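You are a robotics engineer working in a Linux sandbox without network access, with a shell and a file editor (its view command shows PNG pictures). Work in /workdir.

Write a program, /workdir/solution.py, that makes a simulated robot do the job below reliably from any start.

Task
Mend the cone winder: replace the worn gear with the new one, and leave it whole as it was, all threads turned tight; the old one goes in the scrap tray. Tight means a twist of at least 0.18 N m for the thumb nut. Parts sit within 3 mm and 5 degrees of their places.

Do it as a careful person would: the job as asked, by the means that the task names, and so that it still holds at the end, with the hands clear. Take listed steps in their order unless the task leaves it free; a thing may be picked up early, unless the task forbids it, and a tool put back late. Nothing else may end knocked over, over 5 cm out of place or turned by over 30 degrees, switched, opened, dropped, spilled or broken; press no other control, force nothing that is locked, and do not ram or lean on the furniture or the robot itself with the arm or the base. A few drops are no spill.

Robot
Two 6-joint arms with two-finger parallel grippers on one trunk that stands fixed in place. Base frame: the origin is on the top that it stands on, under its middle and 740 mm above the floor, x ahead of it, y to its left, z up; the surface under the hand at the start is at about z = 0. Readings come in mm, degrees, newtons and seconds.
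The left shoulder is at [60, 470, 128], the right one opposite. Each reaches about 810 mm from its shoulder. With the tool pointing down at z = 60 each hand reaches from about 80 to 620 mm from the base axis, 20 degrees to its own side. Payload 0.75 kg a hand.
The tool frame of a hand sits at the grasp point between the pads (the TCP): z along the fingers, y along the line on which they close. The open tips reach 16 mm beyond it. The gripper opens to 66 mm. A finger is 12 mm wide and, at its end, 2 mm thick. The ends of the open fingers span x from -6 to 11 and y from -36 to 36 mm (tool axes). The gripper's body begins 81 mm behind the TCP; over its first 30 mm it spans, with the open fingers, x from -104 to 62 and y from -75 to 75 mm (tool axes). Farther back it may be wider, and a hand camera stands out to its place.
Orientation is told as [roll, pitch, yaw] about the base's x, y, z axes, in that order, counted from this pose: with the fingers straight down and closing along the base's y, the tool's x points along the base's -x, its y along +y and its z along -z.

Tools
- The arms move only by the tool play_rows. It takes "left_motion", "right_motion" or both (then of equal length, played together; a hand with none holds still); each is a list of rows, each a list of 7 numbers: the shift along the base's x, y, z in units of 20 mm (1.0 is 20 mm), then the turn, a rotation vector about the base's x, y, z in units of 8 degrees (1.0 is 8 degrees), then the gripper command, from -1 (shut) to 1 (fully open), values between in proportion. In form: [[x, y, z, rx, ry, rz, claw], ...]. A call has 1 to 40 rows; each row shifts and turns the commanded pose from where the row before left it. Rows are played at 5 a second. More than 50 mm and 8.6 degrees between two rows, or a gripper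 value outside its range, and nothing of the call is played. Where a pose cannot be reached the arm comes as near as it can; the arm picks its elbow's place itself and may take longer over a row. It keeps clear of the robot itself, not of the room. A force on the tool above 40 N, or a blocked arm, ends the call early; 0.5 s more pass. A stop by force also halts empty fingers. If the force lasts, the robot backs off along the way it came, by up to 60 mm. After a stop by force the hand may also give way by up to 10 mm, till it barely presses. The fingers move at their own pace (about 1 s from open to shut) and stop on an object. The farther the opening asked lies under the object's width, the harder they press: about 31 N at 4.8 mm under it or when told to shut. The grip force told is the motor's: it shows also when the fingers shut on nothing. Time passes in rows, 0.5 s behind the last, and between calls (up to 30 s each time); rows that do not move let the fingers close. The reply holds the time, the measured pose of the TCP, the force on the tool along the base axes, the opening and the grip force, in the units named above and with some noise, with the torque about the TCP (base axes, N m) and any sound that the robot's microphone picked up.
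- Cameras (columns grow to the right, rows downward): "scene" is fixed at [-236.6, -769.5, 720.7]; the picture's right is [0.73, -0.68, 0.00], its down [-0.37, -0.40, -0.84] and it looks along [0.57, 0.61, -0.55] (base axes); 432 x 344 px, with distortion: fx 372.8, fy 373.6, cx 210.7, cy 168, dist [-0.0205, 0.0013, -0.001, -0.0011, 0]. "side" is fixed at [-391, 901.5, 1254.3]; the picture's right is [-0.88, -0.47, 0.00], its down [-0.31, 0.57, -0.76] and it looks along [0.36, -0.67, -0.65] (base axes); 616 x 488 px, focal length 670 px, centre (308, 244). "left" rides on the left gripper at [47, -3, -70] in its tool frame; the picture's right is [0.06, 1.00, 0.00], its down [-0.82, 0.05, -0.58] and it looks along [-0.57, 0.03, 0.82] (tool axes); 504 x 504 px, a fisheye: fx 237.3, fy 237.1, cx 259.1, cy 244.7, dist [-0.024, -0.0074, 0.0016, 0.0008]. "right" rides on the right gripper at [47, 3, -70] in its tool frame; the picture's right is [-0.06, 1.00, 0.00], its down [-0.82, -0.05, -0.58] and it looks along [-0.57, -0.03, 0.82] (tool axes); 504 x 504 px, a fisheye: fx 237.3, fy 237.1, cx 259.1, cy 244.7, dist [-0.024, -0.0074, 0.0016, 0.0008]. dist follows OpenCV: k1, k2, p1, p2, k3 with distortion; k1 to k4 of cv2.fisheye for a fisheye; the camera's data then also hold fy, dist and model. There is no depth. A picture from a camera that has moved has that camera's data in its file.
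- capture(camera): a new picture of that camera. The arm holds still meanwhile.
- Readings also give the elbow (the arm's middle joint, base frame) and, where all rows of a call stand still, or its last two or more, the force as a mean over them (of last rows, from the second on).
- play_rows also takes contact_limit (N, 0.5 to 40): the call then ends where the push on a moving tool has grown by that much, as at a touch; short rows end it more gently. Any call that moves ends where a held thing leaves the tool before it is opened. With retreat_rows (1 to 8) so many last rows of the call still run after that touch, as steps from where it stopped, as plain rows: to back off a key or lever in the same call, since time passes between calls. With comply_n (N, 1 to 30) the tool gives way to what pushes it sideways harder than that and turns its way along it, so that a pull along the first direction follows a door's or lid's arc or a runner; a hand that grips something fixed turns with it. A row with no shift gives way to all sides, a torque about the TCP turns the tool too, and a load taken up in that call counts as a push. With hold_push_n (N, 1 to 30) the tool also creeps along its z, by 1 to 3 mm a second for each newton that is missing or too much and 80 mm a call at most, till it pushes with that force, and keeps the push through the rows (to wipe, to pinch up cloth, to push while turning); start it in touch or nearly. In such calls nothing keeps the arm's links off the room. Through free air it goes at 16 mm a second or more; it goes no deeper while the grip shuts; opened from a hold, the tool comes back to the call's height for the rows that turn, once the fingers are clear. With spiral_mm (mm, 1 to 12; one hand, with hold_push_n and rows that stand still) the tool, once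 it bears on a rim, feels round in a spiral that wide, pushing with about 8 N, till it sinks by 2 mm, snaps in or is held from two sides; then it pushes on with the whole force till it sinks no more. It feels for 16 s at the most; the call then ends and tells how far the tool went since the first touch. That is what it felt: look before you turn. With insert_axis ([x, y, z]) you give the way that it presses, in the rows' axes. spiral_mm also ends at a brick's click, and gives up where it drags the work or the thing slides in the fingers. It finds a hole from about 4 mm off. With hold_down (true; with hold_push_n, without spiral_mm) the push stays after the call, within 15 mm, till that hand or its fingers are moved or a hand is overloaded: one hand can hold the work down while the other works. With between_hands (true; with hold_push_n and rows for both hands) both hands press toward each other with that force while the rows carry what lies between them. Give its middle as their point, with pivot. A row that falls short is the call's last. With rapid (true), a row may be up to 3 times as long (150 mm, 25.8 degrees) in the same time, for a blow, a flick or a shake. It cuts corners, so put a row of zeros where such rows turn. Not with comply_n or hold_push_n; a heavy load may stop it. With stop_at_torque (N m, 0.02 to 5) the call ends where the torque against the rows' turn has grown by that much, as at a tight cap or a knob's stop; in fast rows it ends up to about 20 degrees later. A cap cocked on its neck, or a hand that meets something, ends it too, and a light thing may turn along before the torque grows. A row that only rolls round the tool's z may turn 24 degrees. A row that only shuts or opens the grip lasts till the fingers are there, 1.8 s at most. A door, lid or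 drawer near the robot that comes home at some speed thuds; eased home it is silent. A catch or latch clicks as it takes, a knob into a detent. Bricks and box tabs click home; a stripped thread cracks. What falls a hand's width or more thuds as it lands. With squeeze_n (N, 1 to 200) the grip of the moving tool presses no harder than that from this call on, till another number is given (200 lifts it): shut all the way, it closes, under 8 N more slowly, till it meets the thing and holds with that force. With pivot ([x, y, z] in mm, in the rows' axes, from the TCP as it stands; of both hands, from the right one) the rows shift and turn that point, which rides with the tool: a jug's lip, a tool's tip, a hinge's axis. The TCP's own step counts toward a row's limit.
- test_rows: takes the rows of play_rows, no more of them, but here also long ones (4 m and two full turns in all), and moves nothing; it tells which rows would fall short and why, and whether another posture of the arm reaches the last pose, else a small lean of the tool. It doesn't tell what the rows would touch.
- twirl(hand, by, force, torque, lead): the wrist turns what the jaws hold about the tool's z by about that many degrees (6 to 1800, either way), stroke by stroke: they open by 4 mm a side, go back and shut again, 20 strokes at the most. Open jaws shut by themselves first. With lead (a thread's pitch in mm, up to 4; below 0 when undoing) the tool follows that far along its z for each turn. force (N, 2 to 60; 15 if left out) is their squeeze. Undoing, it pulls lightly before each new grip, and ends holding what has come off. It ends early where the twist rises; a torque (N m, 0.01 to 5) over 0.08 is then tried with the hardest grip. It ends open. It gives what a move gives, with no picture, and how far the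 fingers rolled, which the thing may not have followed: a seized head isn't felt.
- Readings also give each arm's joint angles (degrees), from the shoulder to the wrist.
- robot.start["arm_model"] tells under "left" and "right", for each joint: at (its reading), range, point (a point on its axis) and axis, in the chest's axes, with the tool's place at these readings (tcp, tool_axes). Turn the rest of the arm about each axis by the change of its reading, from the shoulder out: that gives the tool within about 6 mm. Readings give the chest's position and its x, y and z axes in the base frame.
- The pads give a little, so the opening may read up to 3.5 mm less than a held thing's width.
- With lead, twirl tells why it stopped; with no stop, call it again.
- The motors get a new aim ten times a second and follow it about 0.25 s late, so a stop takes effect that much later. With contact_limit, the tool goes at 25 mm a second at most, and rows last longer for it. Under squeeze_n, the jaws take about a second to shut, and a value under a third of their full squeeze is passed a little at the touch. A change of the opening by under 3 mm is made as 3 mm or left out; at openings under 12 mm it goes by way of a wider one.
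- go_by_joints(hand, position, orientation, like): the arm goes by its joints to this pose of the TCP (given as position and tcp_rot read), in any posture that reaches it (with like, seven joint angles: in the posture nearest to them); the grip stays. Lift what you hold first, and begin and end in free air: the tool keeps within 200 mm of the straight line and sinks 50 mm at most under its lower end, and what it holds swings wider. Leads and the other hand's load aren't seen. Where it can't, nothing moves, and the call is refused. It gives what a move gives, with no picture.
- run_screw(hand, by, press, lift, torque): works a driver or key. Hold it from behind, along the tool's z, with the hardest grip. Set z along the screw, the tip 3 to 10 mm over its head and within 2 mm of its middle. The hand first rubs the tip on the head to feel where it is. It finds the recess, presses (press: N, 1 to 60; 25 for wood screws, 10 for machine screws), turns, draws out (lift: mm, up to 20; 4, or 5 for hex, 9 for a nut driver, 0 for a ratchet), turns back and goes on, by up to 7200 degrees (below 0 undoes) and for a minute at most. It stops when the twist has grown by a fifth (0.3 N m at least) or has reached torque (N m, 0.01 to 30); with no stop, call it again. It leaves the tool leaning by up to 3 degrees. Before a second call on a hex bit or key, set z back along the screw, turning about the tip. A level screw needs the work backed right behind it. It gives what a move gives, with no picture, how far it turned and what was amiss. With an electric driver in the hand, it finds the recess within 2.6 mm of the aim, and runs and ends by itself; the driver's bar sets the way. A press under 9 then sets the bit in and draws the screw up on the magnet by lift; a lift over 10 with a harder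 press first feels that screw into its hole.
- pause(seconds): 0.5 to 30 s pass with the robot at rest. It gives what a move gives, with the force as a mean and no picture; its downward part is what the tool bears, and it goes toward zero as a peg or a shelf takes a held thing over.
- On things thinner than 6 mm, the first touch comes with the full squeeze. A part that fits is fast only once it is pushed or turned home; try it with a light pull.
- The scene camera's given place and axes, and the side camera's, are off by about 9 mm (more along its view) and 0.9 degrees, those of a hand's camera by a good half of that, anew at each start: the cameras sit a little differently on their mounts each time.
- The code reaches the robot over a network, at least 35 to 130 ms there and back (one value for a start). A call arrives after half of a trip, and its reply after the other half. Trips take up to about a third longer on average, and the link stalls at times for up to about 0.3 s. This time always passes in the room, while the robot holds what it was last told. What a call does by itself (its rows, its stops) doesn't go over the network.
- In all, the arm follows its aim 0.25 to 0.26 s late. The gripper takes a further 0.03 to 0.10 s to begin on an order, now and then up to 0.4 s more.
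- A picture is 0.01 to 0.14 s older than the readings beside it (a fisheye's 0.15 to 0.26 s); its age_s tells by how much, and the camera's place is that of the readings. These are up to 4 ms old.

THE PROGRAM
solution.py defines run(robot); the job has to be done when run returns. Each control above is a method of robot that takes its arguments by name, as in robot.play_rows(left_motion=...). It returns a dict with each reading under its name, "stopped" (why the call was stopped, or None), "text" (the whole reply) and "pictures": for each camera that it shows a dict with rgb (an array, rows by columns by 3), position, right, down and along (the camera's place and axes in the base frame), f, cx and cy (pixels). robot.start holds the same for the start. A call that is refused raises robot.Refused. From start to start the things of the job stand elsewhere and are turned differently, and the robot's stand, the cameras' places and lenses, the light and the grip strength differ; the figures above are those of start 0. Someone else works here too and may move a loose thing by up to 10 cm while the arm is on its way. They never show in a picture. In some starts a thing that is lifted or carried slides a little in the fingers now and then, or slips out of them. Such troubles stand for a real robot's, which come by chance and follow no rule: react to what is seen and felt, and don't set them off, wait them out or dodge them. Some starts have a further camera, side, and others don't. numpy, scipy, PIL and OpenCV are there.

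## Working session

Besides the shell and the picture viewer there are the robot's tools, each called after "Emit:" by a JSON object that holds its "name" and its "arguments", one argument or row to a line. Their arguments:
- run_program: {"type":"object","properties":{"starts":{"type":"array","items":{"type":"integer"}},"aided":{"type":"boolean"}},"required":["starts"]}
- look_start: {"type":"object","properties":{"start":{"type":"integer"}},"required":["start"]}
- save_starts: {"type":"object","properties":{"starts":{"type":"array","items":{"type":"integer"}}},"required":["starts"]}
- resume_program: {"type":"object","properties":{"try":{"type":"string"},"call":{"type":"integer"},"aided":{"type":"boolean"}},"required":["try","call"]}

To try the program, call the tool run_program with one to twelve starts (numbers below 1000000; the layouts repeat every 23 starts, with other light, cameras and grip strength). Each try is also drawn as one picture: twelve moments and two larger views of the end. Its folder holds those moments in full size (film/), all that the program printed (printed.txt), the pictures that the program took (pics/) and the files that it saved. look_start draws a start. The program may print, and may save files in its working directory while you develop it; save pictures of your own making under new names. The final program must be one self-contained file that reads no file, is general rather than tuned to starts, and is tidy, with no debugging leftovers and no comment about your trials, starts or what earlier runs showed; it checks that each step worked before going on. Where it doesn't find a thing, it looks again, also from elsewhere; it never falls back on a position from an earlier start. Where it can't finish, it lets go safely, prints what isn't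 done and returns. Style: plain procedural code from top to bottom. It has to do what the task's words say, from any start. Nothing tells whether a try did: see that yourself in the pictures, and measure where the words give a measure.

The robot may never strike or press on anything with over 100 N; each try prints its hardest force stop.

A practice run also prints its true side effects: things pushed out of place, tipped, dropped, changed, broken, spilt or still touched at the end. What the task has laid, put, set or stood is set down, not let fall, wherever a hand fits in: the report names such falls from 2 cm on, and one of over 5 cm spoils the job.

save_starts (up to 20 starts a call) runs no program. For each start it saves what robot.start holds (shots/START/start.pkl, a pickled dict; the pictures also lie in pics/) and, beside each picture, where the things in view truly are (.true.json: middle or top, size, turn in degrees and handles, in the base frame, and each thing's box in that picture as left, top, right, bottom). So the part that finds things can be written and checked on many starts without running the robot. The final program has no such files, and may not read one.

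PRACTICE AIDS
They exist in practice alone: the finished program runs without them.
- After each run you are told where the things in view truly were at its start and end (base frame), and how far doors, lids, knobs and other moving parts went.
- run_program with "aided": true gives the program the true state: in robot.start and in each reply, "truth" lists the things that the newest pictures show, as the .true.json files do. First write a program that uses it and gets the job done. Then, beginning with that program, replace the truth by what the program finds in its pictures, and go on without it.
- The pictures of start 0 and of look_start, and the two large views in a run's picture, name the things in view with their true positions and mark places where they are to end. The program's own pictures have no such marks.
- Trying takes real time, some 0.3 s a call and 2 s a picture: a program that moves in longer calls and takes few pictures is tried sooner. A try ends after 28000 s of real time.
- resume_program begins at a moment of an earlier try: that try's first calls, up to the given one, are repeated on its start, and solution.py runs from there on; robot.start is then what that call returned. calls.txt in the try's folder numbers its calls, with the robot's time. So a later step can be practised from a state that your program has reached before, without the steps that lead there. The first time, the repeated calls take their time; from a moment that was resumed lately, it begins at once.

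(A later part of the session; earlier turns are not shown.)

```bash
cd /workdir && cat dev/p4_look.py
```

```text
# ---------------------------------------------------------------- seeing where the hands and the parts are


def prepare(pic):
    pic = dict(pic)
    pic["image"] = pic["rgb"].astype(np.float32)
    return pic


def project_any(pic, points):
    """Pixels of points in the frame of any camera, and whether they are in its picture."""
    if pic.get("model") == "fisheye":
        pixels = project(pic, points)
        return pixels, in_view(pic, pixels, 3)
    flat = points[..., :2] / np.maximum(points[..., 2:], 1)
    flat = flat * (1 + pic.get("dist", [0])[0] * np.minimum((flat ** 2).sum(-1, keepdims=True), 2))
    pixels = flat * [pic["f"], pic.get("fy", pic["f"])] + [pic["cx"], pic["cy"]]
    return pixels, (pixels > 0).all(-1) & (pixels < np.array(pic["rgb"].shape[1::-1]) - 1).all(-1)


def guess_winder(pictures, around, span, yaws):
    """The pose in the base frame at which the winder's teal base and red crank best match the pictures."""
    inner = [(x, y, 30) for x in (-46, -38, 38, 46) for y in range(-90, 135, 14) if abs(x) > 40 or abs(y + 55) < 25]
    outer = [(x, y, 22) for x in (-62, 62) for y in range(-90, 135, 14)]
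    outer += [(x, y, 22) for x in range(-40, 41, 16) for y in (-113, 153)]
    crank = [(0, y, 94) for y in (66, 72, 78, 90, 98)]
    points = np.array(inner + outer + crank, float)
    offsets = np.arange(-span, span + 1, 6.0)
    shifts = np.stack(np.meshgrid(offsets, offsets, [0.0]), -1).reshape(-1, 1, 3)
    scores = np.zeros((len(yaws), len(shifts)))
    for pic in pictures:
        tone = tones(cv2.GaussianBlur(pic["rgb"], (0, 0), 1.0))
        teal = np.clip((-tone[..., 1] - 0.25) / 0.2, 0, 1) * (np.abs(tone[..., 2]) < 0.25)
        red = np.clip((tone[..., 1] - 0.45) / 0.25, 0, 1)
        maps = [cv2.GaussianBlur(m.astype(np.float32), (0, 0), blur) for m, blur in ((teal, 2), (red, 4))]
        for number, yaw in enumerate(yaws):
            placed = apply(around @ pose(turn=(0, 0, yaw)), points) + shifts
            pixels, seen = project_any(pic, apply(inv(camera_pose(pic)), placed))
            teal, red = [sample(m, pixels) * seen for m in maps]
            scores[number] += teal[:, :len(inner)].mean(1) - teal[:, len(inner):-len(crank)].mean(1)
            scores[number] += 0.3 * red[:, -len(crank):].mean(1)
    number, best = np.unravel_index(scores.argmax(), scores.shape)
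    return moved(around @ pose(turn=(0, 0, yaws[number])), shifts[best, 0])


def snap(hand):
    """A picture from a hand's camera, with the room's pose in it as the arm's joints tell it."""
    time.sleep(0.4)  # a picture is older than the readings beside it, so the arm has to stand for a moment
    reply = session["robot"].capture(camera=hand)
    pic = prepare(reply["pictures"][hand])
    pic["hand"], pic["tool"] = hand, inv(arms[hand]["mount"])
    pic["fingers"] = finger_shape(float(reading(hand, "width")))
    arms[hand]["q"] = solve(hand, camera_pose(pic) @ inv(arms[hand]["given mount"]), arms[hand]["q"])
    pic["room"] = pic["tool"] @ inv(hand_pose(hand))
    return pic


def frame_of(holder):
    """The pose in the room of what a part can be on: the room itself, a hand or another part."""
    if holder == "room":
        return np.eye(4)
    return hand_pose(holder) if holder in HANDS else frame_of(parts[holder]["on"]) @ parts[holder]["pose"]


def note(name, holder, T):
    """Remembers that a part is on this holder, at pose T in the room."""
    parts[name] = {"on": holder, "pose": inv(frame_of(holder)) @ T}


def other(hand):
    return HANDS[1 - HANDS.index(hand)]


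def scene_of(pic):
    """What a picture is expected to show."""
    hand = pic["hand"]
    scene = {name: (SHAPES[name], pic["room"] @ frame_of(name)) for name in parts}
    scene.update({name: (SHAPES[name], pic["tool"] @ part["pose"]) for name, part in parts.items() if part["on"] == hand})
    scene[hand] = (pic["fingers"], pic["tool"])
    scene[other(hand)] = (finger_shape(float(reading(other(hand), "width"))), pic["room"] @ hand_pose(other(hand)))
    return scene


def modelled(hand, q, errors):
    """The hand's pose as its camera would tell it, given the errors of the joints' readings, of the arm's place and
    of the camera's mount; and how that pose changes with each error."""
    frame = moved(arms[hand]["first frame"], errors[6:12])
    T, J = chain(hand, q + errors[:6])
    T, R, one, nil = frame @ T, frame[:3, :3], np.eye(3), np.zeros((3, 3))
    lever = np.radians(np.cross(one, T[:3, 3] - frame[:3, 3])).T
    J = np.block([[R @ J[:3], one, lever, T[:3, :3], nil], [R @ J[3:], nil, one, nil, T[:3, :3]]])
    return T @ pose(errors[12:15], errors[15:]), J


def calibrate():
    """Finds both arms' errors and the winder's place on the board from all sightings so far, by a Kalman filter."""
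    spread = [2, 2, 2, 3.5, 3, 2.5, 50, 50, 3, 0.3, 0.3, 5, 0.4, 0.3, 0.4, 0.4, 0.4, 0.3]
    places = {"left": slice(3, 21), "right": slice(21, 39)}
    for _ in range(3):
        known, state, doubt = session["errors"], np.zeros(39), np.diag(np.r_[0.4, 0.4, 0.1, spread, spread] ** 2)
        for hand, q, seen, base, noise, drift in session["sightings"]:
            doubt[:3, :3] += drift ** 2 * np.diag([1, 1, 0.2])
            doubt[places[hand], places[hand]][:6, :6] += 0.008 ** 2 * np.eye(6)
            G = np.zeros((9, 39))
            G[:3, :3] = np.eye(3)
            T, G[3:, places[hand]] = modelled(hand, q, known[places[hand]])
            miss = np.r_[base - known[:3], gap(T, seen)] - G @ (state - known)
            expected = G @ doubt @ G.T
            oddness = max(1.0, miss @ np.linalg.solve(expected + noise, miss) / 20)
            gain = doubt @ G.T @ inv(expected + oddness * noise)
            state, doubt = state + gain @ miss, doubt - gain @ G @ doubt
        session["errors"] = state
    parts["base"]["pose"] = pose((*state[:2], 0), state[2] * Z)
    for hand, place in places.items():
        arm, errors = arms[hand], state[place]
        arm["offsets"], arm["frame"] = errors[:6], moved(arm["first frame"], errors[6:12])
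        arm["mount"] = pose(errors[12:15], errors[15:]) @ arm["finger mount"]


# What a picture tells: whether it could be placed at all, how many points of the winder's outline fit and their share
# of all, the camera's pose in the room, the winder's x, y and yaw, and the covariance of these.
Sight = namedtuple("Sight", "placed count share camera base doubt")


def sight(pic, guess, reaches, spread, base_spread):
    """Fits the board and the winder to a picture, starting from a guess of the winder's pose."""
    hand, scene = pic["hand"], scene_of(pic)
    winder = ["base"] + [name for name in parts if place_of(name) == "base"]
    scene.update({name: (SHAPES[name], pic["room"] @ guess @ inv(frame_of("base")) @ frame_of(name)) for name in winder})
    outside = [name for name in scene if name != hand and place_of(name) != hand]
    movers = [(winder, pic["room"] @ pose(guess[:3, 3]), base_spread * np.array([1, 1, 0, 0, 0, 0.5])),
              (outside, pic["room"] @ pose(hand_pose(hand)[:3, 3]), spread)]
    winder = [name for name in winder if name not in TOOTHED]
    scene, quality, doubt = fit(pic, scene, ["board"] + winder, movers, reaches, set(winder[1:]) - session["untouched"])
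    count, share = tally(quality, "board", *winder)
    camera = inv(scene["board"][1])
    base = gap(np.eye(4), camera @ scene["base"][1])[[0, 1, 5]]
    log("look", hand, " ".join(f"{n[:2]}{c}/{s}" for n, (c, s) in quality.items()), gap(hand_pose(hand), camera @ pic["tool"]), hand_pose(hand)[:3, 3].round(), base, session["errors"][:3])
    return Sight(count >= 80 and share >= 0.55, *tally(quality, *winder), camera, base, doubt)


def shows_winder(seen):
    return seen.placed and seen.count >= 40 and seen.share >= 0.55


def learn_from(pic, seen):
    """Learns from a sight where the hand and the winder truly are. Returns whether the winder is clearly seen."""
    hand = pic["hand"]
    if seen.placed:
        signs, floor = np.r_[np.ones(3), -np.ones(6)], np.array([0.3, 0.3, 0.1, 0.25, 0.25, 0.25, 0.06, 0.06, 0.04])
        noise = seen.doubt * np.outer(signs, signs) + np.diag(floor ** 2)
        shift = seen.base - session["errors"][:3]
        pushed = shows_winder(seen) and shift @ np.linalg.solve(noise[:3, :3], shift) > 16
        sighted, drift = seen.camera @ inv(arms[hand]["finger mount"]), 30 + size(shift) if pushed else session["drift"]
        session["sightings"].append((hand, arms[hand]["q"], sighted, seen.base, noise, drift))
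        session["drift"] = 0.03
        calibrate()
        pic["tool"] = inv(arms[hand]["mount"])
        pic["room"] = pic["tool"] @ inv(hand_pose(hand))
    return shows_winder(seen)


def best_sight(pic):
    """The best fit of the winder: where it should be, slid along its length (which shows least), or farther off."""
    known = frame_of("base")
    best = sight(pic, known, (6, 3, 2, 2), (3, 3, 3, 0.7, 0.7, 0.7), 1.5)
    if best.share < 0.85 and len(outline(pic, scene_of(pic), ["base"])["points"]) > 80:
        guesses = [known @ pose(slide * Y) for slide in (0, -8, 8)]
        if not shows_winder(best):
            camera = dict(zip(("right", "down", "along", "position"), inv(pic["room"])[:3].T))
            guesses.append(guess_winder([{**pic, **camera}], known, 108, np.arange(-40, 41, 4)))
        for guess in guesses:
            seen = sight(pic, guess, (20, 14, 10, 6, 3, 2), (1, 1, 1, 0.3, 0.3, 0.3), 10)
            if shows_winder(seen) and seen.share > best.share + 0.08 and seen.count > best.count + 15:
                best = seen
    return best


def look(hand):
    """Takes a picture and learns from it."""
    pic, before = snap(hand), frame_of("base")
    learn_from(pic, best_sight(pic))
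    keep(pic)
    if size(gap(before, frame_of("base"))) > 10:
        raise Mishap("the winder has moved")
    return pic


def fit_fingers(pic):
    """Finds the dark fingers' outline wherever the camera may sit. Returns the share of it that fits, and the tool's
    pose in the camera's frame."""
    hand, given = pic["hand"], inv(arms[pic["hand"]]["given mount"])
    backdrop = ([slab("mat", (0, 0), (3000, 3000), 1, [(0, 200), (0, 210)], step=1e4, trust=0)], given)
    edge = outline(pic, {hand: (pic["fingers"], given), "backdrop": backdrop}, [hand])
    level, out = tones(cv2.GaussianBlur(pic["image"], (0, 0), 1.0))[..., 0], 2.5 * edge["normal"][::2]
    across, guesses, fits = np.stack(np.meshgrid(range(-15, 16), range(-15, 16), [0]), -1).reshape(-1, 1, 3), [], []
    for turn in (-1.6, -0.8, 0, 0.8, 1.6):
        for depth in range(-34, 35):
            T = pose(depth * Z, turn * Z) @ given
            pixels = project(pic, apply(T, edge["points"][::2]) + across)
            scores = np.clip((sample(level, pixels + out) - sample(level, pixels - out)) / 0.3, -1, 1).mean(1)
            guesses.append((scores.max(), moved(T, across[scores.argmax(), 0])))
    for score, T in sorted(guesses, key=lambda guess: -guess[0])[:20]:
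        movers = [([hand], T, (6, 6, 6, 0.3, 0.3, 0.3)), ([hand], np.eye(4), (0, 0, 0, 0, 0, 4))]
        scene, quality, _ = fit(pic, {hand: (pic["fingers"], T), "backdrop": backdrop}, [hand], movers, (5, 3, 2, 2))
        fits.append((score, tally(quality, hand)[1], scene[hand][1]))
    return max(fits, key=lambda found: found[0] + found[1])[1:]


def find_mount(hand, view):
    """Finds how the camera sits on the hand. Pictures from several turns of the hand are laid over each other, which
    blurs all but the fingers."""
    images = []
    for turn in (40, 0, -40, -80, 20, 70):
        go(hand, view @ pose(turn=turn * Z))
        pic = snap(hand)
        keep(pic)
        images.append(pic["image"])
        if len(images) >= 3:
            share, T = fit_fingers({**pic, "image": np.mean(images, axis=0)})
            log("mount", hand, round(share, 2), gap(inv(arms[hand]["given mount"]), T))
            if share > 0.95:
                break
    if share < 0.75:
        raise Mishap(f"the {hand} camera does not see the fingers")
    arms[hand]["mount"] = arms[hand]["finger mount"] = inv(T)


def get_bearings(hand, views):
    """Calibrates a hand's camera and its arm from pictures of the winder at these poses."""
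    arm, found = arms[hand], 0
    swing(hand, views[0])
    find_mount(hand, views[0])
    for view in views:
        go(hand, view)
        pic = snap(hand)
        if found:
            found += learn_from(pic, sight(pic, frame_of("base"), (14, 8, 4, 2, 2), (8, 8, 8, 2, 2, 2), 0.5))
            continue
        frame, winder = arm["frame"], guess_winder([pic], inv(arm["first frame"]), 66, np.arange(-10, 11, 2.5))
        arm["frame"] = inv(winder) @ camera_pose(pic) @ inv(arm["mount"]) @ inv(chain(hand, arm["q"])[0])
        pic["room"] = pic["tool"] @ inv(hand_pose(hand))
        found = int(learn_from(pic, sight(pic, frame_of("base"), (20, 14, 10, 6, 3, 2), (20, 20, 20, 4, 4, 4), 0.5)))
        arm["frame"] = arm["frame"] if found else frame
    if found < 2:
        raise Mishap(f"the {hand} camera did not find the winder")


# ---------------------------------------------------------------- finding the loose parts


def tooth_phase(pic, T):
    """The turn about its axis that puts the teeth of a gear at pose T (camera's frame) on those in the picture."""
    a = np.radians(np.arange(0, 360, 1.0))
    ring = apply(T, np.c_[32 * np.cos(a), 32 * np.sin(a), np.full(360, 8.0)])
    level = tones(sample(pic["image"], project(pic, ring)[None]))[0, :, 0]
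    return np.degrees(np.angle(((level - level.mean()) * np.exp(32j * a)).sum())) / 32


def refit(pic, name, guess, about, spread, reaches=(6, 3, 2, 2)):
    """Fits a part near a guess of its pose. spread is in the axes of the frame about; both are given in the room.

    Returns how many points of its outline fit, their share of all, and its pose.
    """
    scene, frame = scene_of(pic), pic["room"] @ about
    scene[name] = (SHAPES[name], pic["room"] @ guess)
    scene, quality, _ = fit(pic, scene, [name], [([name], frame, spread)], reaches)
    if name in TOOTHED:
        T = scene[name][1] @ pose(turn=tooth_phase(pic, scene[name][1]) * Z)
        scene[name] = (TOOTHED[name], T)
        scene, quality, _ = fit(pic, scene, [name], [([name], T, (0, 0, 0, 0, 0, 3)), ([name], frame, spread)], (3, 2, 2))
    return (*tally(quality, name), inv(pic["room"]) @ scene[name][1])


def middle_of(name, T):
    return apply(T, (CORNERS[name].min(0) + CORNERS[name].max(0)) / 2)


def place_of(name):
    """What a part is on, or None while it is not known where it is."""
    return parts[name]["on"] if name in parts else None


def load_of(hand):
    return next((name for name in parts if place_of(name) == hand), None)


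def lose(name):
    session["last seen"][name] = middle_of(name, frame_of(name))[:2]
    del parts[name]


def off_seat(name, T):
    """The shift and the turn by which a part at pose T is off its place on the winder; a round part's own turn aside."""
    seat = frame_of("base") @ SEATS[name]
    if name in ROUND:
        return np.r_[T[:3, 3] - seat[:3, 3], angle_between(T[:3, 2], Z), 0, 0]
    return gap(seat, T)


def ground_near(place, name):
    """A function that gives the height of what a part would lie on, at points near a place."""
    span = np.ptp(CORNERS[name], axis=0).max() * 0.6 + 20
    steps, eye = np.arange(-span, span, 2.0), np.r_[place[:2], 5000]
    scene = {thing: (SHAPES[thing], pose(-eye) @ frame_of(thing))
             for thing in parts if thing != name and place_of(thing) not in HANDS}
    directions = unit(np.stack(np.meshgrid(steps, steps, [-5000.0], indexing="ij"), -1).reshape(-1, 3))
    heights = np.maximum(0, 5000 + directions[:, 2] * cast(scene, directions)[0]).reshape(len(steps), -1)

    def ground(points):
        cells = np.clip(np.round((points[..., :2] - place[:2] + span) / 2), 0, len(steps) - 1).astype(int)
        return heights[cells[..., 0], cells[..., 1]]

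    return ground


LEANS = np.array([pose(turn=(x, y, 0)) for x in range(-21, 22, 3) for y in range(-21, 22, 3)])


def resting(name, place, turn, ground, scale=1.0):
    """The pose of a part that lies with its middle over a place, turned so; on uneven ground it leans.

    With a scale under or over 1, it is taken to miss or to touch what is just at its edge.
    """
    T = turn @ pose(-middle_of(name, np.eye(4)))
    points = apply(T, FILLINGS[name])
    heights = (ground(scale * points + np.r_[place[:2], 0]) - LEANS[:, 2, :3] @ points.T).max(1)
    best = (heights + 20 * (1 - LEANS[:, 2, 2])).argmin()
    return pose((*place[:2], heights[best])) @ LEANS[best] @ T


def fit_lying(pic, name, guess, reaches=(8, 4, 2, 2), slack=4):
    """Fits a part that lies about. One that lies on level ground is taken to stay on it."""
    middle, corners = middle_of(name, guess), apply(guess, CORNERS[name])
    level = np.abs(ground_near(middle, name)(corners) - corners[:, 2].min()).max() < 1.5 and name not in TOOTHED
    spread = (slack, slack, 0.4, 0.3, 0.3, slack) if level else (slack, slack, 3, 6, 6, slack)
    return refit(pic, name, guess, pose(middle), spread, reaches)


def fit_seated(pic, name, yaw=0.0, height=0.0):
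    """Fits a part on its pin or shaft."""
    guess = frame_of("base") @ SEATS[name] @ pose(height * Z, yaw * Z)
    return refit(pic, name, guess, guess, (0.7, 0.7, 4, 1.5, 1.5, 0.5 if name == "bridge" else 8), (10, 6, 3, 2, 2))


def fit_bridge(pic, guess):
    """Fits the bridge near a guess. Its long edges fit about as well when it is rolled round them, slid along them or
    turned end for end, so it is left to its holes and its ends to tell. Its two faces look alike: the top is taken to
    be the one that faces up, or else away from the winder."""
    middle, scene, fits = pose(middle_of("bridge", np.eye(4))), scene_of(pic), []

    def clarity(T):
        edge = outline(pic, {**scene, "bridge": (SHAPES["bridge"], pic["room"] @ T)}, ["bridge"])
        return find_edges(pic, edge, 6)[1].sum() / (len(edge["points"]) + 20) if len(edge["points"]) else 0

    def loosely(T):
        return refit(pic, "bridge", T, T @ middle, (15, 8, 15, 8, 10, 6), (12, 8, 6, 4, 3, 2, 2))

    for roll in (0, 40, -40, 20, -20, 60, -60, 80, -80):
        if all(share < 0.94 for _, share, _ in fits):
            T = guess @ middle @ pose(turn=roll * Y)
            T = refit(pic, "bridge", T @ inv(middle), T, (8, 0.1, 8, 6, 3, 6), (14, 8, 4, 2))[2] @ middle
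            slid = [T @ pose(slide * Y, yaw * Z) @ inv(middle) for slide in range(-72, 73, 6) for yaw in (0, 180)]
            fits += [loosely(loosely(T)[2]) for T in sorted(slid, key=clarity)[-2:]]
    count, share, T = max(fits, key=lambda found: found[0] * found[1] ** 3)
    _, _, top, place = (inv(frame_of("base")) @ T @ middle)[:3].T
    upside_down = top[2] + 0.5 * top[0] * np.sign(place[0]) < 0
    return count, share, T @ middle @ pose(turn=180 * upside_down * Y) @ inv(middle)


def convincing(name, count, share):
    return count >= 20 and share >= {"worn gear": 0.38, "tray": 0.5, "bridge": 0.7}.get(name, 0.55)


def confirm(pic, name):
    """Whether a part still lies where it was. If so, its pose is brought up to date; if not, it counts as lost."""
    count, share, T = fit_lying(pic, name, frame_of(name))
    if share < 0.85:
        nudged = fit_bridge(pic, T) if name == "bridge" else fit_lying(pic, name, frame_of(name), (20, 14, 8, 4, 2, 2), 10)
        log("nudged", name, count, round(share, 2), nudged[0], round(nudged[1], 2), gap(T, nudged[2]))
        count, share, T = nudged if nudged[1] > share + 0.12 and nudged[0] > count else (count, share, T)
    log("confirm", name, count, round(share, 2), T[:3, 3], T[:3, 2] * 57.3, gap(frame_of(name), T))
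    note(name, "room", T) if convincing(name, count, share) else lose(name)
    return name in parts


def likeness_to(pic, name):
    """For every second pixel: its ray, how much its colour is the part's rather than that of what is known to be there,
    and the point of what is known that it would show."""
    rows, cols = pic["rgb"].shape[:2]
    pixels = np.stack(np.meshgrid(np.arange(0, cols, 2.0), np.arange(0, rows, 2.0)), -1)
    directions, camera = rays(pic, pixels), inv(pic["room"])
    depth, paint, thing = [a.reshape(pixels.shape[:2]) for a in cast(scene_of(pic), directions.reshape(-1, 3))]
    odd = tones(cv2.GaussianBlur(pic["image"], (0, 0), 0.8)[::2, ::2]) - PAINT_TONES[paint]
    odd -= np.median(odd[thing == "board"], axis=0) if (thing == "board").sum() > 500 else 0
    contrast = PAINT_TONES[SHAPES[name][0]["paint"]] - PAINT_TONES[paint]
    strength = np.maximum((contrast ** 2).sum(-1), 0.02)
    along = (odd * contrast).sum(-1) / strength
    astray = np.sqrt(((odd - along[..., None] * contrast) ** 2).sum(-1) / strength)
    likeness = np.clip(np.minimum(along, 1.2) - 0.5 * astray, 0, 1) * in_view(pic, pixels, 4) * ~np.isin(thing, HANDS)
    ways = directions @ camera[:3, :3].T
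    fall = np.maximum(-ways[..., 2], 0.05)
    depth = np.minimum(depth, camera[2, 3] / fall) - np.ptp(CORNERS[name], axis=0).min() / 2 / fall
    return directions, likeness.astype(np.float32), camera[:3, 3] + ways * depth[..., None]


def guesses_for(pic, name, around, radius):
    """Poses in which a part would cover patches of its colour, with how well each does, the best first."""
    directions, likeness, places = likeness_to(pic, name)
    camera, extent = inv(pic["room"]), np.ptp(CORNERS[name], axis=0)
    blur = 0.15 * np.median(extent) * pic["f"] / camera[2, 3]
    smooth = cv2.GaussianBlur(likeness, (0, 0), blur) - 0.7 * cv2.GaussianBlur(likeness, (0, 0), 3 * blur)
    peaks = (smooth == cv2.dilate(smooth, np.ones((15, 15)))) & (smooth > 0.08)
    peaks &= np.linalg.norm(places[..., :2] - around, axis=-1) < radius
    guesses = []
    for row, col in sorted(np.argwhere(peaks), key=lambda peak: -smooth[tuple(peak)])[:4]:
        place = places[row, col]
        ground = ground_near(place, name)
        width = min(int(0.75 * extent.max() * pic["f"] / size(place - camera[:3, 3]) / 2) + 3, 90)
        patch = np.pad(likeness, 2 * width)[row:row + 4 * width + 1, col:col + 4 * width + 1]
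        window = np.pad(directions, [(width, width), (width, width), (0, 0)], "edge")
        window = window[row:row + 2 * width + 1, col:col + 2 * width + 1]
        for tilt, yaws in RESTS[name]:
            for yaw in yaws:
                turn = pose(turn=yaw * Z) @ pose(turn=tilt)
                T = resting(name, place, turn, ground)
                paints = cast({name: (SHAPES[name], pic["room"] @ T)}, window.reshape(-1, 3))[1]
                template = (paints == SHAPES[name][0]["paint"]).reshape(window.shape[:2]).astype(np.float32)
                if 0 < template.mean() < 1:
                    _, score, _, best = cv2.minMaxLoc(cv2.matchTemplate(patch, template, cv2.TM_CCOEFF_NORMED))
                    middle = middle_of(name, T)
                    pixel = project(pic, apply(pic["room"], middle)) + 2.0 * (np.array(best) - width)
                    way = camera[:3, :3] @ rays(pic, pixel)
                    guesses.append((score, camera[:3, 3] + way * (middle[2] - camera[2, 3]) / min(way[2], -0.05), turn))
    poses = []
    for score, place, turn in sorted([guess for guess in guesses if guess[0] > 0.45], key=lambda guess: -guess[0])[:8]:
        free, touching = [resting(name, place, turn, ground_near(place, name), scale) for scale in (0.85, 1.15)]
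        poses += [(score, free)] + [(score, touching)] * (size(gap(free, touching)) > 2)
    return poses


def search(pic, name, around, radius=160):
    """Looks for a part by its colour and its outline, in every way that it can lie, within a radius of a place.

    Returns whether it is there beyond doubt, what it is on and its pose, or None if nothing is like it.
    """
    if name in SEATS and name in session["last seen"] and size((frame_of("base") @ SEATS[name])[:2, 3] - around) < 60:
        yaws, heights = ALL_ROUND if name == "crank" else [0], {0, LOOSE.get(name, 0)}
        fits = [fit_seated(pic, name, yaw, height) for yaw in yaws for height in heights]
        count, share, T = max(fits, key=lambda found: found[1] * min(found[0], 40))
        log("search seat", name, count, round(share, 2), off_seat(name, T))
        if convincing(name, count, share - 0.1):
            return True, "base", T
    fits = []
    for score, guess in guesses_for(pic, name, around, radius):
        count, share, T = fit_lying(pic, name, guess, (10, 8, 6, 4, 2, 2), 10)
        log("search", name, round(score, 2), middle_of(name, guess), guess[2, :3], count, round(share, 2), middle_of(name, T), T[2, :3])
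        fits.append((convincing(name, count, share), score + share, T))
    if not fits:
        return None
    sure, _, T = max(fits, key=lambda found: found[:2])
    if name == "bridge":
        count, share, T = fit_bridge(pic, T)
        sure = convincing(name, count, share - 0.1)
        log("slid", count, share, middle_of(name, T), T[:3, 1], T[:3, 2])
    return sure, "room", T
```

```bash
cd /workdir && cat dev/p5_handle.py
```

```text
# ---------------------------------------------------------------- moving among the things

TIP = np.array([3.6, 0, 16.0])  # the middle of the fingertips in the tool's frame
BODY = np.concatenate([s["corners"] for s in finger_shape(66)[-2:]])
SHOVED = 1.5  # by how many mm the winder may have slid on the board when it was touched
USUAL_YAW = {"left": 90.0, "right": -80.0}
SIDE = {"left": 1, "right": -1}
LOOKOUTS = [(-20, 210), (20, 330), (130, 150), (-110, 90), (100, 0), (-110, 330)]  # views that cover a hand's side


def tips(place, yaw, pitch=0.0):
    """The pose of a hand whose fingertips are at this place."""
    return down(place, yaw, pitch) @ pose(-TIP)


def yaw_of(T):
    return float(np.degrees(np.arctan2(-T[0, 1], T[1, 1])))


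def separation(one, two, least):
    """How far apart two things are at least, if that is less than least. Each is given by its solids and its pose."""
    T = inv(one[1]) @ two[1]
    back, middles, radii = inv(T), apply(T, [b["middle"] for b in two[0]]), np.array([b["radius"] for b in two[0]])
    for a in one[0]:
        for number in np.flatnonzero(np.linalg.norm(middles - a["middle"], axis=1) - radii - a["radius"] < least):
            b = two[0][number]
            apart = [((apply(M, far["corners"]) @ near["normals"].T).min(0) - near["offsets"]).max()
                     for near, far, M in ((a, b, T), (b, a, back))]
            least = min(least, max(apart))
    return least


def is_clear(hand, poses, margin, width=None, leave_out=None):
    """Whether the hand, with what it holds, keeps this far from everything else at all these poses."""
    own = [(finger_shape(width or float(reading(hand, "width"))), np.eye(4))]
    own += [(SHAPES[name], part["pose"]) for name, part in parts.items() if part["on"] == hand]
    things = [(SHAPES[name], frame_of(name))
              for name in parts if name not in ("board", leave_out) and place_of(name) != hand]
    things += [(SURROUNDINGS, np.eye(4)), (TRUNK, arms[hand]["frame"])]
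    things += [(finger_shape(float(reading(other(hand), "width"))), hand_pose(other(hand)))]
    return all(separation((solids, T @ local), thing, margin) >= margin
               for T in poses for solids, local in own for thing in things)


def within_reach(hand, *poses):
    return all(posture(hand, T) is not None for T in poses)


def travel(hand, goal):
    """Goes to a pose in free air: straight up or down, across at a height that is clear and within reach, and to the pose."""
    start = hand_pose(hand)
    low, level = sorted((start[2, 3], goal[2, 3]))
    for margin in (14, 7, 2):
        for height in [*np.arange(level, 280, 10), *np.arange(level - 10, low, -10), low]:
            ends = [raised(T, height - T[2, 3]) for T in (start, goal)]
            corners = [T for T, end in zip(ends, (start, goal)) if abs(height - end[2, 3]) > 1]
            spare = [raised(T, 5) for T in corners]
            if is_clear(hand, ends, margin) and within_reach(hand, *spare) and is_clear(hand, line(hand, *ends, 18), margin):
                log("travel", hand, start[:3, 3].round(), goal[:3, 3].round(), round(yaw_of(goal)), "at", round(height))
                go(hand, *corners, goal)
                if arms[hand]["rows"] > 400:  # the commanded pose strays a little with every row, and more at a stop
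                    swing(hand, goal)
                return
    raise Mishap(f"the {hand} hand has no clear way")


def stand_aside(hand):
    goal = down((20, SIDE[hand] * 230, 195), USUAL_YAW[hand] / 2)
    if size(gap(hand_pose(hand), goal)) > 25:
        travel(hand, goal)


def lower(hand, goal, speed=4.0, **options):
    """Moves the hand straight to a pose, giving way to what it meets. Returns how far above it the hand stays."""
    stopped = follow(hand, line(hand, hand_pose(hand), goal, speed), free=False, **options)
    if stopped:
        raise Mishap(f"the {hand} arm was stopped ({stopped})")
    return hand_pose(hand)[2, 3] - goal[2, 3]


def touch_down(hand, goal):
    """Lowers the hand till it, or what it holds, bears on what is expected at this pose."""
    return any(lower(hand, raised(goal, -depth)) > 1.5 for depth in (2, 5, 8, 11))


def view_of(hand, place, turn, heights):
    """A pose within reach from which the hand's camera looks down on a place, or on one as near to it as it can."""
    shoulder = apply(arms[hand]["frame"], arms[hand]["points"][1])
    for share in np.arange(0, 0.4, 0.06):
        for height in heights:
            for more in (0, 45, -45, 90, -90, 180):
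                above = np.r_[place + share * (shoulder[:2] - place), height]
                view = down(above, USUAL_YAW[hand] + turn + more) @ pose((-35, 0, 0))
                if within_reach(hand, view, raised(view, 25)) and is_clear(hand, [view], 15):
                    return view
    return None


def reach_view(hand, view):
    try:
        travel(hand, view)
    except Mishap as trouble:
        check_hold(hand)
        print(f"Looking from elsewhere, as {trouble}")
        return False
    return True


def locate(hand, name):
    """Looks for a part: where it was last, around there, and then all over the hand's side. Returns whether it was found.

    What is like the part from afar is looked at again from straight above.
    """
    last = middle_of(name, frame_of(name))[:2] if name in parts else session["last seen"].get(name)
    places = [] if last is None else [last + shift for shift in ((0, 0), (-70, 70), (70, -70), (70, 70), (-70, -70))]
    places += [np.array([x, SIDE[hand] * y]) for x, y in LOOKOUTS]
    hints, heights = [], (190, 160, 130) if name == "bridge" else (130, 155, 180)
    if not load_of(hand):
        set_opening(hand, 66)
    while places:
        place = places.pop(0)
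        view = view_of(hand, place, 50 * SIDE[hand] * -sum(size(hint - place) < 30 for hint in hints[:-1]), heights)
        if view is None or not reach_view(hand, view):
            continue
        pic = look(hand)
        if name in parts and confirm(pic, name):
            return True
        found = search(pic, name, place)
        if found:
            sure, holder, T = found
            hint = middle_of(name, T)[:2]
            if sure:
                note(name, holder, T)
                if holder == "base" or size(hint - place) < 45:
                    return True
            if sum(size(hint - earlier) < 30 for earlier in hints) < 3 and len(hints) < 9:
                hints.append(hint)
                places.insert(0, hint)
    return False


# ---------------------------------------------------------------- taking and putting the parts

# A grip: the point between the pads in the part's frame, how far the fingertips go past it, the opening before and
# while it is held, the yaws of the hand (None for any), the least and the most that it may lean from the part's axis,
# and by how much all that is rolled round the part's y.
Grip = namedtuple("Grip", "centre depth opening width yaws leans rolled", defaults=[0])
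GEAR_GRIPS = [Grip((0, 0, 17), 6, 44, 20.7, None, (0, 50)), Grip((0, 0, 4), 4, 66, 61.5, None, (60, 180))]
GRIPS = {  # the first grip is the one for fitting the part, the others serve to stand it up
    "worn gear": GEAR_GRIPS, "new gear": GEAR_GRIPS,
    "bridge": [Grip((0, 22, 6.5), 4, 50, 29.4, (90, -90), (0, 60)),
               *[Grip((10 * side, 22, 5), 5, 26, 9.4, (90, -90), (0, 60), 90 * side) for side in (1, -1)]],
    "nut": [Grip((0, 0, 10), 6, 44, 25.7, None, (0, 180))],
    "head": [Grip((0, 0, 14.5), 5, 56, 34.8, None, (0, 120))],
    "crank": [Grip((0, 0, 12), 5, 44, 25.0, (90, -90), (0, 60)), Grip((0, 38.1, 41), 4, 36, 15.5, (0, 180), (30, 120))],
}
MOST_LEAN = {"worn gear": 30, "new gear": 14, "bridge": 14, "nut": 4, "head": 20, "crank": 24}  # in the fingers, for fitting
HAND_FOR = {"worn gear": "right", "new gear": "right", "bridge": "left", "nut": "left", "head": "right", "crank": "left"}
PARKING = {"worn gear": (-10, -180), "new gear": (-10, -180), "bridge": (130, 120), "nut": (70, 215), "head": (100, -160),
           "crank": (-10, 205)}


def holding(grip, yaw, pitch=0.0):
    """The pose, in a part's frame, of a hand that has this grip on it."""
    return pose(grip.centre, grip.rolled * Y) @ tips((0, 0, 0), yaw, pitch) @ pose(grip.depth * Z)


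def choose_grip(hand, name):
    """A grip and the hand's pose for it in the part's frame: as upright as may be, within reach and clear of other things."""
    T, choices = frame_of(name), []
    fingertips = [TIP + (x, y, 0) for x in (-5, 5) for y in (-15, 15)]
    for number, grip in enumerate(GRIPS[name]):
        lean = np.degrees(np.arctan2(T[2, 1], T[2, 0])) if angle_between(T[:3, 2], Z) > 20 else USUAL_YAW[hand] - yaw_of(T)
        for yaw in grip.yaws or lean + np.arange(0, 360, 15):
            for pitch in [p for p in range(-175, 181, 5) if grip.leans[0] <= abs(p) <= grip.leans[1]]:
                at = T @ holding(grip, yaw, pitch)
                tilt, slant = angle_between(at[:3, 2], -Z), abs(90 - angle_between(at[:3, 1], Z))
                at = raised(at, max(0, lowest(T, CORNERS[name]) + 2 - lowest(at, fingertips)))
                if tilt < 56 and slant < (50 if name == "bridge" else 32) and lowest(at, BODY) > MAT_Z + 7:
                    cost = max(tilt, abs(pitch)) + 0.5 * slant + 0.1 * abs(wrapped(yaw_of(at) - USUAL_YAW[hand]))
                    choices.append((cost + 30 * bool(number), grip, at))
    choices.sort(key=lambda choice: choice[0])
    for margin, tried in ((7, choices[:40]), (2, choices)):
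        for _, grip, at in tried:
            way = [at, raised(at, 15), at @ pose(-20 * Z), at @ pose(-55 * Z)]
            if is_clear(hand, way, margin, grip.opening, name) and within_reach(hand, way[0], way[-1], raised(at, 45)):
                return grip, inv(T) @ at
    return None


def shut(hand, name, grip):
    arms[hand]["grip"] = grip
    found = set_opening(hand, 0)
    status(hand, "shut " + name)
    if place_of(name) == "base":
        session["drift"] = SHOVED
    session["untouched"].discard(name)
    if abs(found - grip.width) > max(1.5, 0.07 * grip.width):
        set_opening(hand, grip.opening)
        lose(name)
        raise Mishap(f"the fingers shut to {found:.0f} mm on the {name}")


def close_on(hand, name, grip, local):
    """Comes down on a part, checking on the way where it is, and shuts the fingers on it."""
    set_opening(hand, grip.opening)
    travel(hand, frame_of(name) @ local @ pose(-55 * Z))
    for back in (55, 20):
        if back < 55:
            go(hand, frame_of(name) @ local @ pose(-back * Z), speed=14)
        pic, before = look(hand), frame_of(name)
        if place_of(name) == "room":
            if not confirm(pic, name):
                raise Mishap(f"the {name} is not where it was")
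            spun = turn_of(inv(before) @ frame_of(name))[2]
            local = pose(turn=-spun * Z) @ local if name in ROUND else local
    arrive(hand, frame_of(name) @ local, TIP, across=0.8)
    shut(hand, name, grip)
    T = inv(hand_pose(hand)) @ frame_of(name)
    parts[name] = {"on": hand, "pose": moved(T, -apply(T, grip.centre)[1] * Y)}


def has_dropped(hand):
    """Whether a part that the hand is to hold has left its fingers."""
    return load_of(hand) is not None and reading(hand, "width") < 10


def check_hold(hand):
    if has_dropped(hand):
        raise Mishap(f"the {load_of(hand)} has slipped out of the fingers")


def fit_held(pic, name):
    """Fits a held part where it was in the fingers; failing that, also turned between them and slid a little or far."""
    before = frame_of(name)
    about = hand_pose(pic["hand"]) @ pose(TIP - 4 * Z)
    spin = 4 if name == "crank" else 0.7  # the fingers do not square up a round hub
    best = refit(pic, name, before, about, (1.5, 0.5, 1.5, 0.7, 2, spin))
    little = [about[:3, :3] @ (x, 0, z) for x in (0, -7, 7) for z in (0, 6)]
    far = [-slide * before[:3, 2] for slide in range(10, int(np.ptp(CORNERS[name][:, 2])) - 15, 4)]
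    for slides in (little, far):
        if best[1] < (0.8 if name == "nut" else 0.7) and slides:
            guesses = [about @ pose(turn=tilt * Y) @ inv(about) @ moved(before, slide)
                       for slide in slides for tilt in (0, -9, 9, -20, 20)]
            fits = [refit(pic, name, guess, about, (4, 0.7, 6, 5, 7, spin), (16, 10, 6, 3, 2, 2)) for guess in guesses]
            found = max(fits, key=lambda found: found[1] * min(found[0], 60))
            best = found if found[1] > best[1] + 0.1 else best
    return best


def check_grip(hand, name):
    """Looks how a part sits in the fingers, and where the hand is. Returns whether it is held well enough to be fitted."""
    pic = look(hand)
    check_hold(hand)
    _, share, T = fit_held(pic, name)
    log("grip", name, _, round(share, 2), gap(parts[name]["pose"], inv(hand_pose(hand)) @ T), round(angle_between(T[:3, 2], -hand_pose(hand)[:3, 2])))
    note(name, hand, T)
    upright = angle_between(parts[name]["pose"][:3, 2], -Z) < MOST_LEAN[name]
    as_meant = hand == HAND_FOR[name] and abs(reading(hand, "width") - GRIPS[name][0].width) < 2.5
    return upright and as_meant and share > 0.35


def carrying(name, T, yaw):
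    """The hand's pose that puts the held part at pose T; a round part is turned so that the hand has this yaw."""
    back = inv(parts[name]["pose"])
    return T @ pose(turn=(yaw - yaw_of(T @ back) if name in ROUND else 0) * Z) @ back


def let_go(hand, name, holder):
    """Opens the fingers and draws them back till they are past the part."""
    relax(hand)
    within = TIP[2] - lowest(parts[name]["pose"], CORNERS[name])
    note(name, holder, frame_of(name))
    set_opening(hand, arms[hand]["grip"].opening)
    go(hand, hand_pose(hand) @ pose(-max(35, within + 8) * Z), speed=12)


def set_down(hand, name, goal, into=None):
    """Carries the held part to where the hand has this pose, till it bears."""
    local = parts[name]["pose"]
    travel(hand, raised(goal, 16))
    check_grip(hand, name)
    if into and not confirm(look(hand), into):
        raise Mishap(f"the {into} is not where it was")
    goal = raised(goal, lowest(goal @ local, CORNERS[name]) - lowest(goal @ parts[name]["pose"], CORNERS[name]))
    if size(gap(local, parts[name]["pose"])[3:]) > 6:
        raise Mishap(f"the {name} has turned in the fingers")
    go(hand, raised(goal, 4), speed=5)
    if into:  # the tray is light and slides when it is pressed on
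        lower(hand, raised(goal, -1))
    elif not touch_down(hand, goal):
        raise Mishap(f"the {name} did not come to rest")
    status(hand, "down " + name)


def standing(hand, name):
    """The turn in which to put the held part down: as nearly upright as the hand can lean for over the board."""
    first = arms[hand]["grip"] == GRIPS[name][0]
    upright, back = pose(turn=RESTS[name][0][0] if first else np.zeros(3)), inv(parts[name]["pose"])
    _, across, fingers = (upright @ back)[:3, :3].T
    axis, most = across * np.copysign(1, np.cross(fingers, -Z) @ across), 56
    if arms[hand]["grip"].rolled:
        axis, most = unit(np.cross(fingers, -Z)), 44
    for short in range(0, 180, 3):
        T = pose(turn=short * axis) @ upright
        if lowest(T @ back, BODY) > lowest(T, CORNERS[name]) + 7 and angle_between((T @ back)[:3, 2], -Z) < most:
            return T, first and short < 4
    raise Mishap(f"the {name} cannot be put down as it is held")


def parking_place(hand, name, turn):
    """The hand's pose that puts the held part, turned so, on a free place of the board which its own hand can reach."""
    back, owner = inv(parts[name]["pose"]), HAND_FOR[name]
    yaws = [yaw_of(hand_pose(hand))] + [USUAL_YAW[hand] + more for more in (0, 90, -90, 180)]
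    spins = [yaw - yaw_of(turn @ back) for yaw in yaws] if name != "bridge" else [0, 180, 90, -90]
    places = [np.array([x, y]) for x in range(-50, 191, 15) for y in range(-405, 256, 15)]
    for place in sorted(places, key=lambda place: size(place - PARKING[name])):
        if not within_reach(owner, down((*place, 90), USUAL_YAW[owner])):
            continue
        for spin in spins:
            T = pose(turn=spin * Z) @ turn
            T = moved(T, np.r_[place - middle_of(name, T)[:2], MAT_Z - lowest(T, CORNERS[name])])
            x, y = apply(T, CORNERS[name])[:, :2].T
            goal, on_board = T @ back, x.min() > -68 and x.max() < 198 and y.max() < 272
            free = on_board and is_clear(hand, [raised(goal, 12)], 20, arms[hand]["grip"].opening)
            if free and within_reach(hand, goal, raised(goal, 80)):
                return goal
    raise Unfinished(f"there is no free place for the {name}")


def park(hand, name):
    """Stands the held part on the board. One that has to settle by itself must be looked for afresh."""
    turn, steady = standing(hand, name)
    set_down(hand, name, parking_place(hand, name, turn))
    let_go(hand, name, "room")
    if not steady:
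        lose(name)


def make_way(hand, name):
    """Readies a hand for a part: it puts down any other, and the other hand, if empty, stands aside."""
    if not load_of(other(hand)):
        stand_aside(other(hand))
    if load_of(hand) not in (None, name):
        park(hand, load_of(hand))


def find(name):
    """Finds a part that is lost, with whichever hand's camera."""
    for hand in (HAND_FOR.get(name, "right"), other(HAND_FOR.get(name, "right"))):
        if name not in parts:
            make_way(hand, name)
            locate(hand, name)
    if name not in parts:
        raise Unfinished(f"the {name} was not found")


def lift_clear(hand, name):
    """Lifts the held part off the ground, or slowly and straight off its pin."""
    off, start = off_seat(name, frame_of(name)), hand_pose(hand)
    rise = max(12, ENTRIES[name] + 10 - off[2]) if size(off[:2]) < 6 else 12
    for height in [height for height in (6, 16, 32) if height < rise - 8] + [rise]:
        lower(hand, raised(start, height))


def take(name):
    """Gets a part into its own hand, or into the other if only that can get at it. Returns the hand."""
    for hand in (HAND_FOR[name], other(HAND_FOR[name])):
        if place_of(name) not in HANDS:
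            make_way(hand, name)
            choice = (place_of(name) == "base" or locate(hand, name)) and choose_grip(hand, name)
            if choice:
                close_on(hand, name, *choice)
    if place_of(name) not in HANDS:
        raise Unfinished(f"neither hand can get at the {name}" if name in parts else f"the {name} was not found")
    lift_clear(place_of(name), name)
    return place_of(name)


def fetch(name):
    """Gets a part into its own hand, held well. One that has fallen over, or lies out of reach, is first put down aright."""
    for _ in range(6):
        hand = take(name)
        if check_grip(hand, name):
            return make_way(hand, name)
        park(hand, name)
    raise Unfinished(f"the {name} could not be stood up")


FEELING = [(0, 0)] + [radius * np.array([np.cos(a), np.sin(a)]) for radius in (1.2, 2.4) for a in np.arange(6) * np.pi / 3]


def height_over_seat(name):
    return (frame_of(name) - SEATS[name])[2, 3]


def seating(name, yaw, height, shift=(0, 0)):
    return carrying(name, moved(frame_of("base") @ SEATS[name], np.r_[shift, height]), yaw)


def thread(name, yaw):
    """Brings the held part's hole over the end of its pin or shaft and a few mm down it."""
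    hand, entry = HAND_FOR[name], ENTRIES[name]
    travel(hand, seating(name, yaw, entry + 20))
    if not check_grip(hand, name):
        raise Mishap(f"the {name} has turned in the fingers")
    arrive(hand, seating(name, yaw, entry), parts[name]["pose"][:3, 3], 9, across=1.2, along=2)
    for shift in FEELING:
        if not check_grip(hand, name):
            raise Mishap(f"the {name} has turned in the fingers")
        trim(hand, seating(name, yaw, entry, shift), parts[name]["pose"][:3, 3], 3, about=0.4 if name == "bridge" else 1.5)
        log("over", name, off_seat(name, frame_of(name))); truth(name, "base")
        for _ in range(2):
            if height_over_seat(name) > entry - 2.5:
                sink(hand, height_over_seat(name) - entry + 4)
                log("sunk", name, off_seat(name, frame_of(name)), reading(hand, "force"))
        if height_over_seat(name) < entry - 2:
            return
        relax(hand)
        sink(hand, -4)
    park(hand, name)
    raise Mishap(f"the {name} did not go onto its pin")


def leave_seated(name):
    """Lets go of a part on the winder and looks whether it sits in its place."""
    hand, session["drift"] = HAND_FOR[name], SHOVED
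    let_go(hand, name, "base")
    count, share, T = fit_seated(look(hand), name)
    off = off_seat(name, T)
    log("seated", name, count, round(share, 2), off); truth(name, "base")
    if share < 0.3:
        lose(name)
        raise Mishap(f"the {name} is not seen in its place")
    if convincing(name, count, share) and (size(off[:3]) > 2.6 or size(off[3:]) > 4):
        note(name, "base", T)
        raise Mishap(f"the {name} does not sit in its place")
    parts[name]["pose"] = SEATS[name]
```

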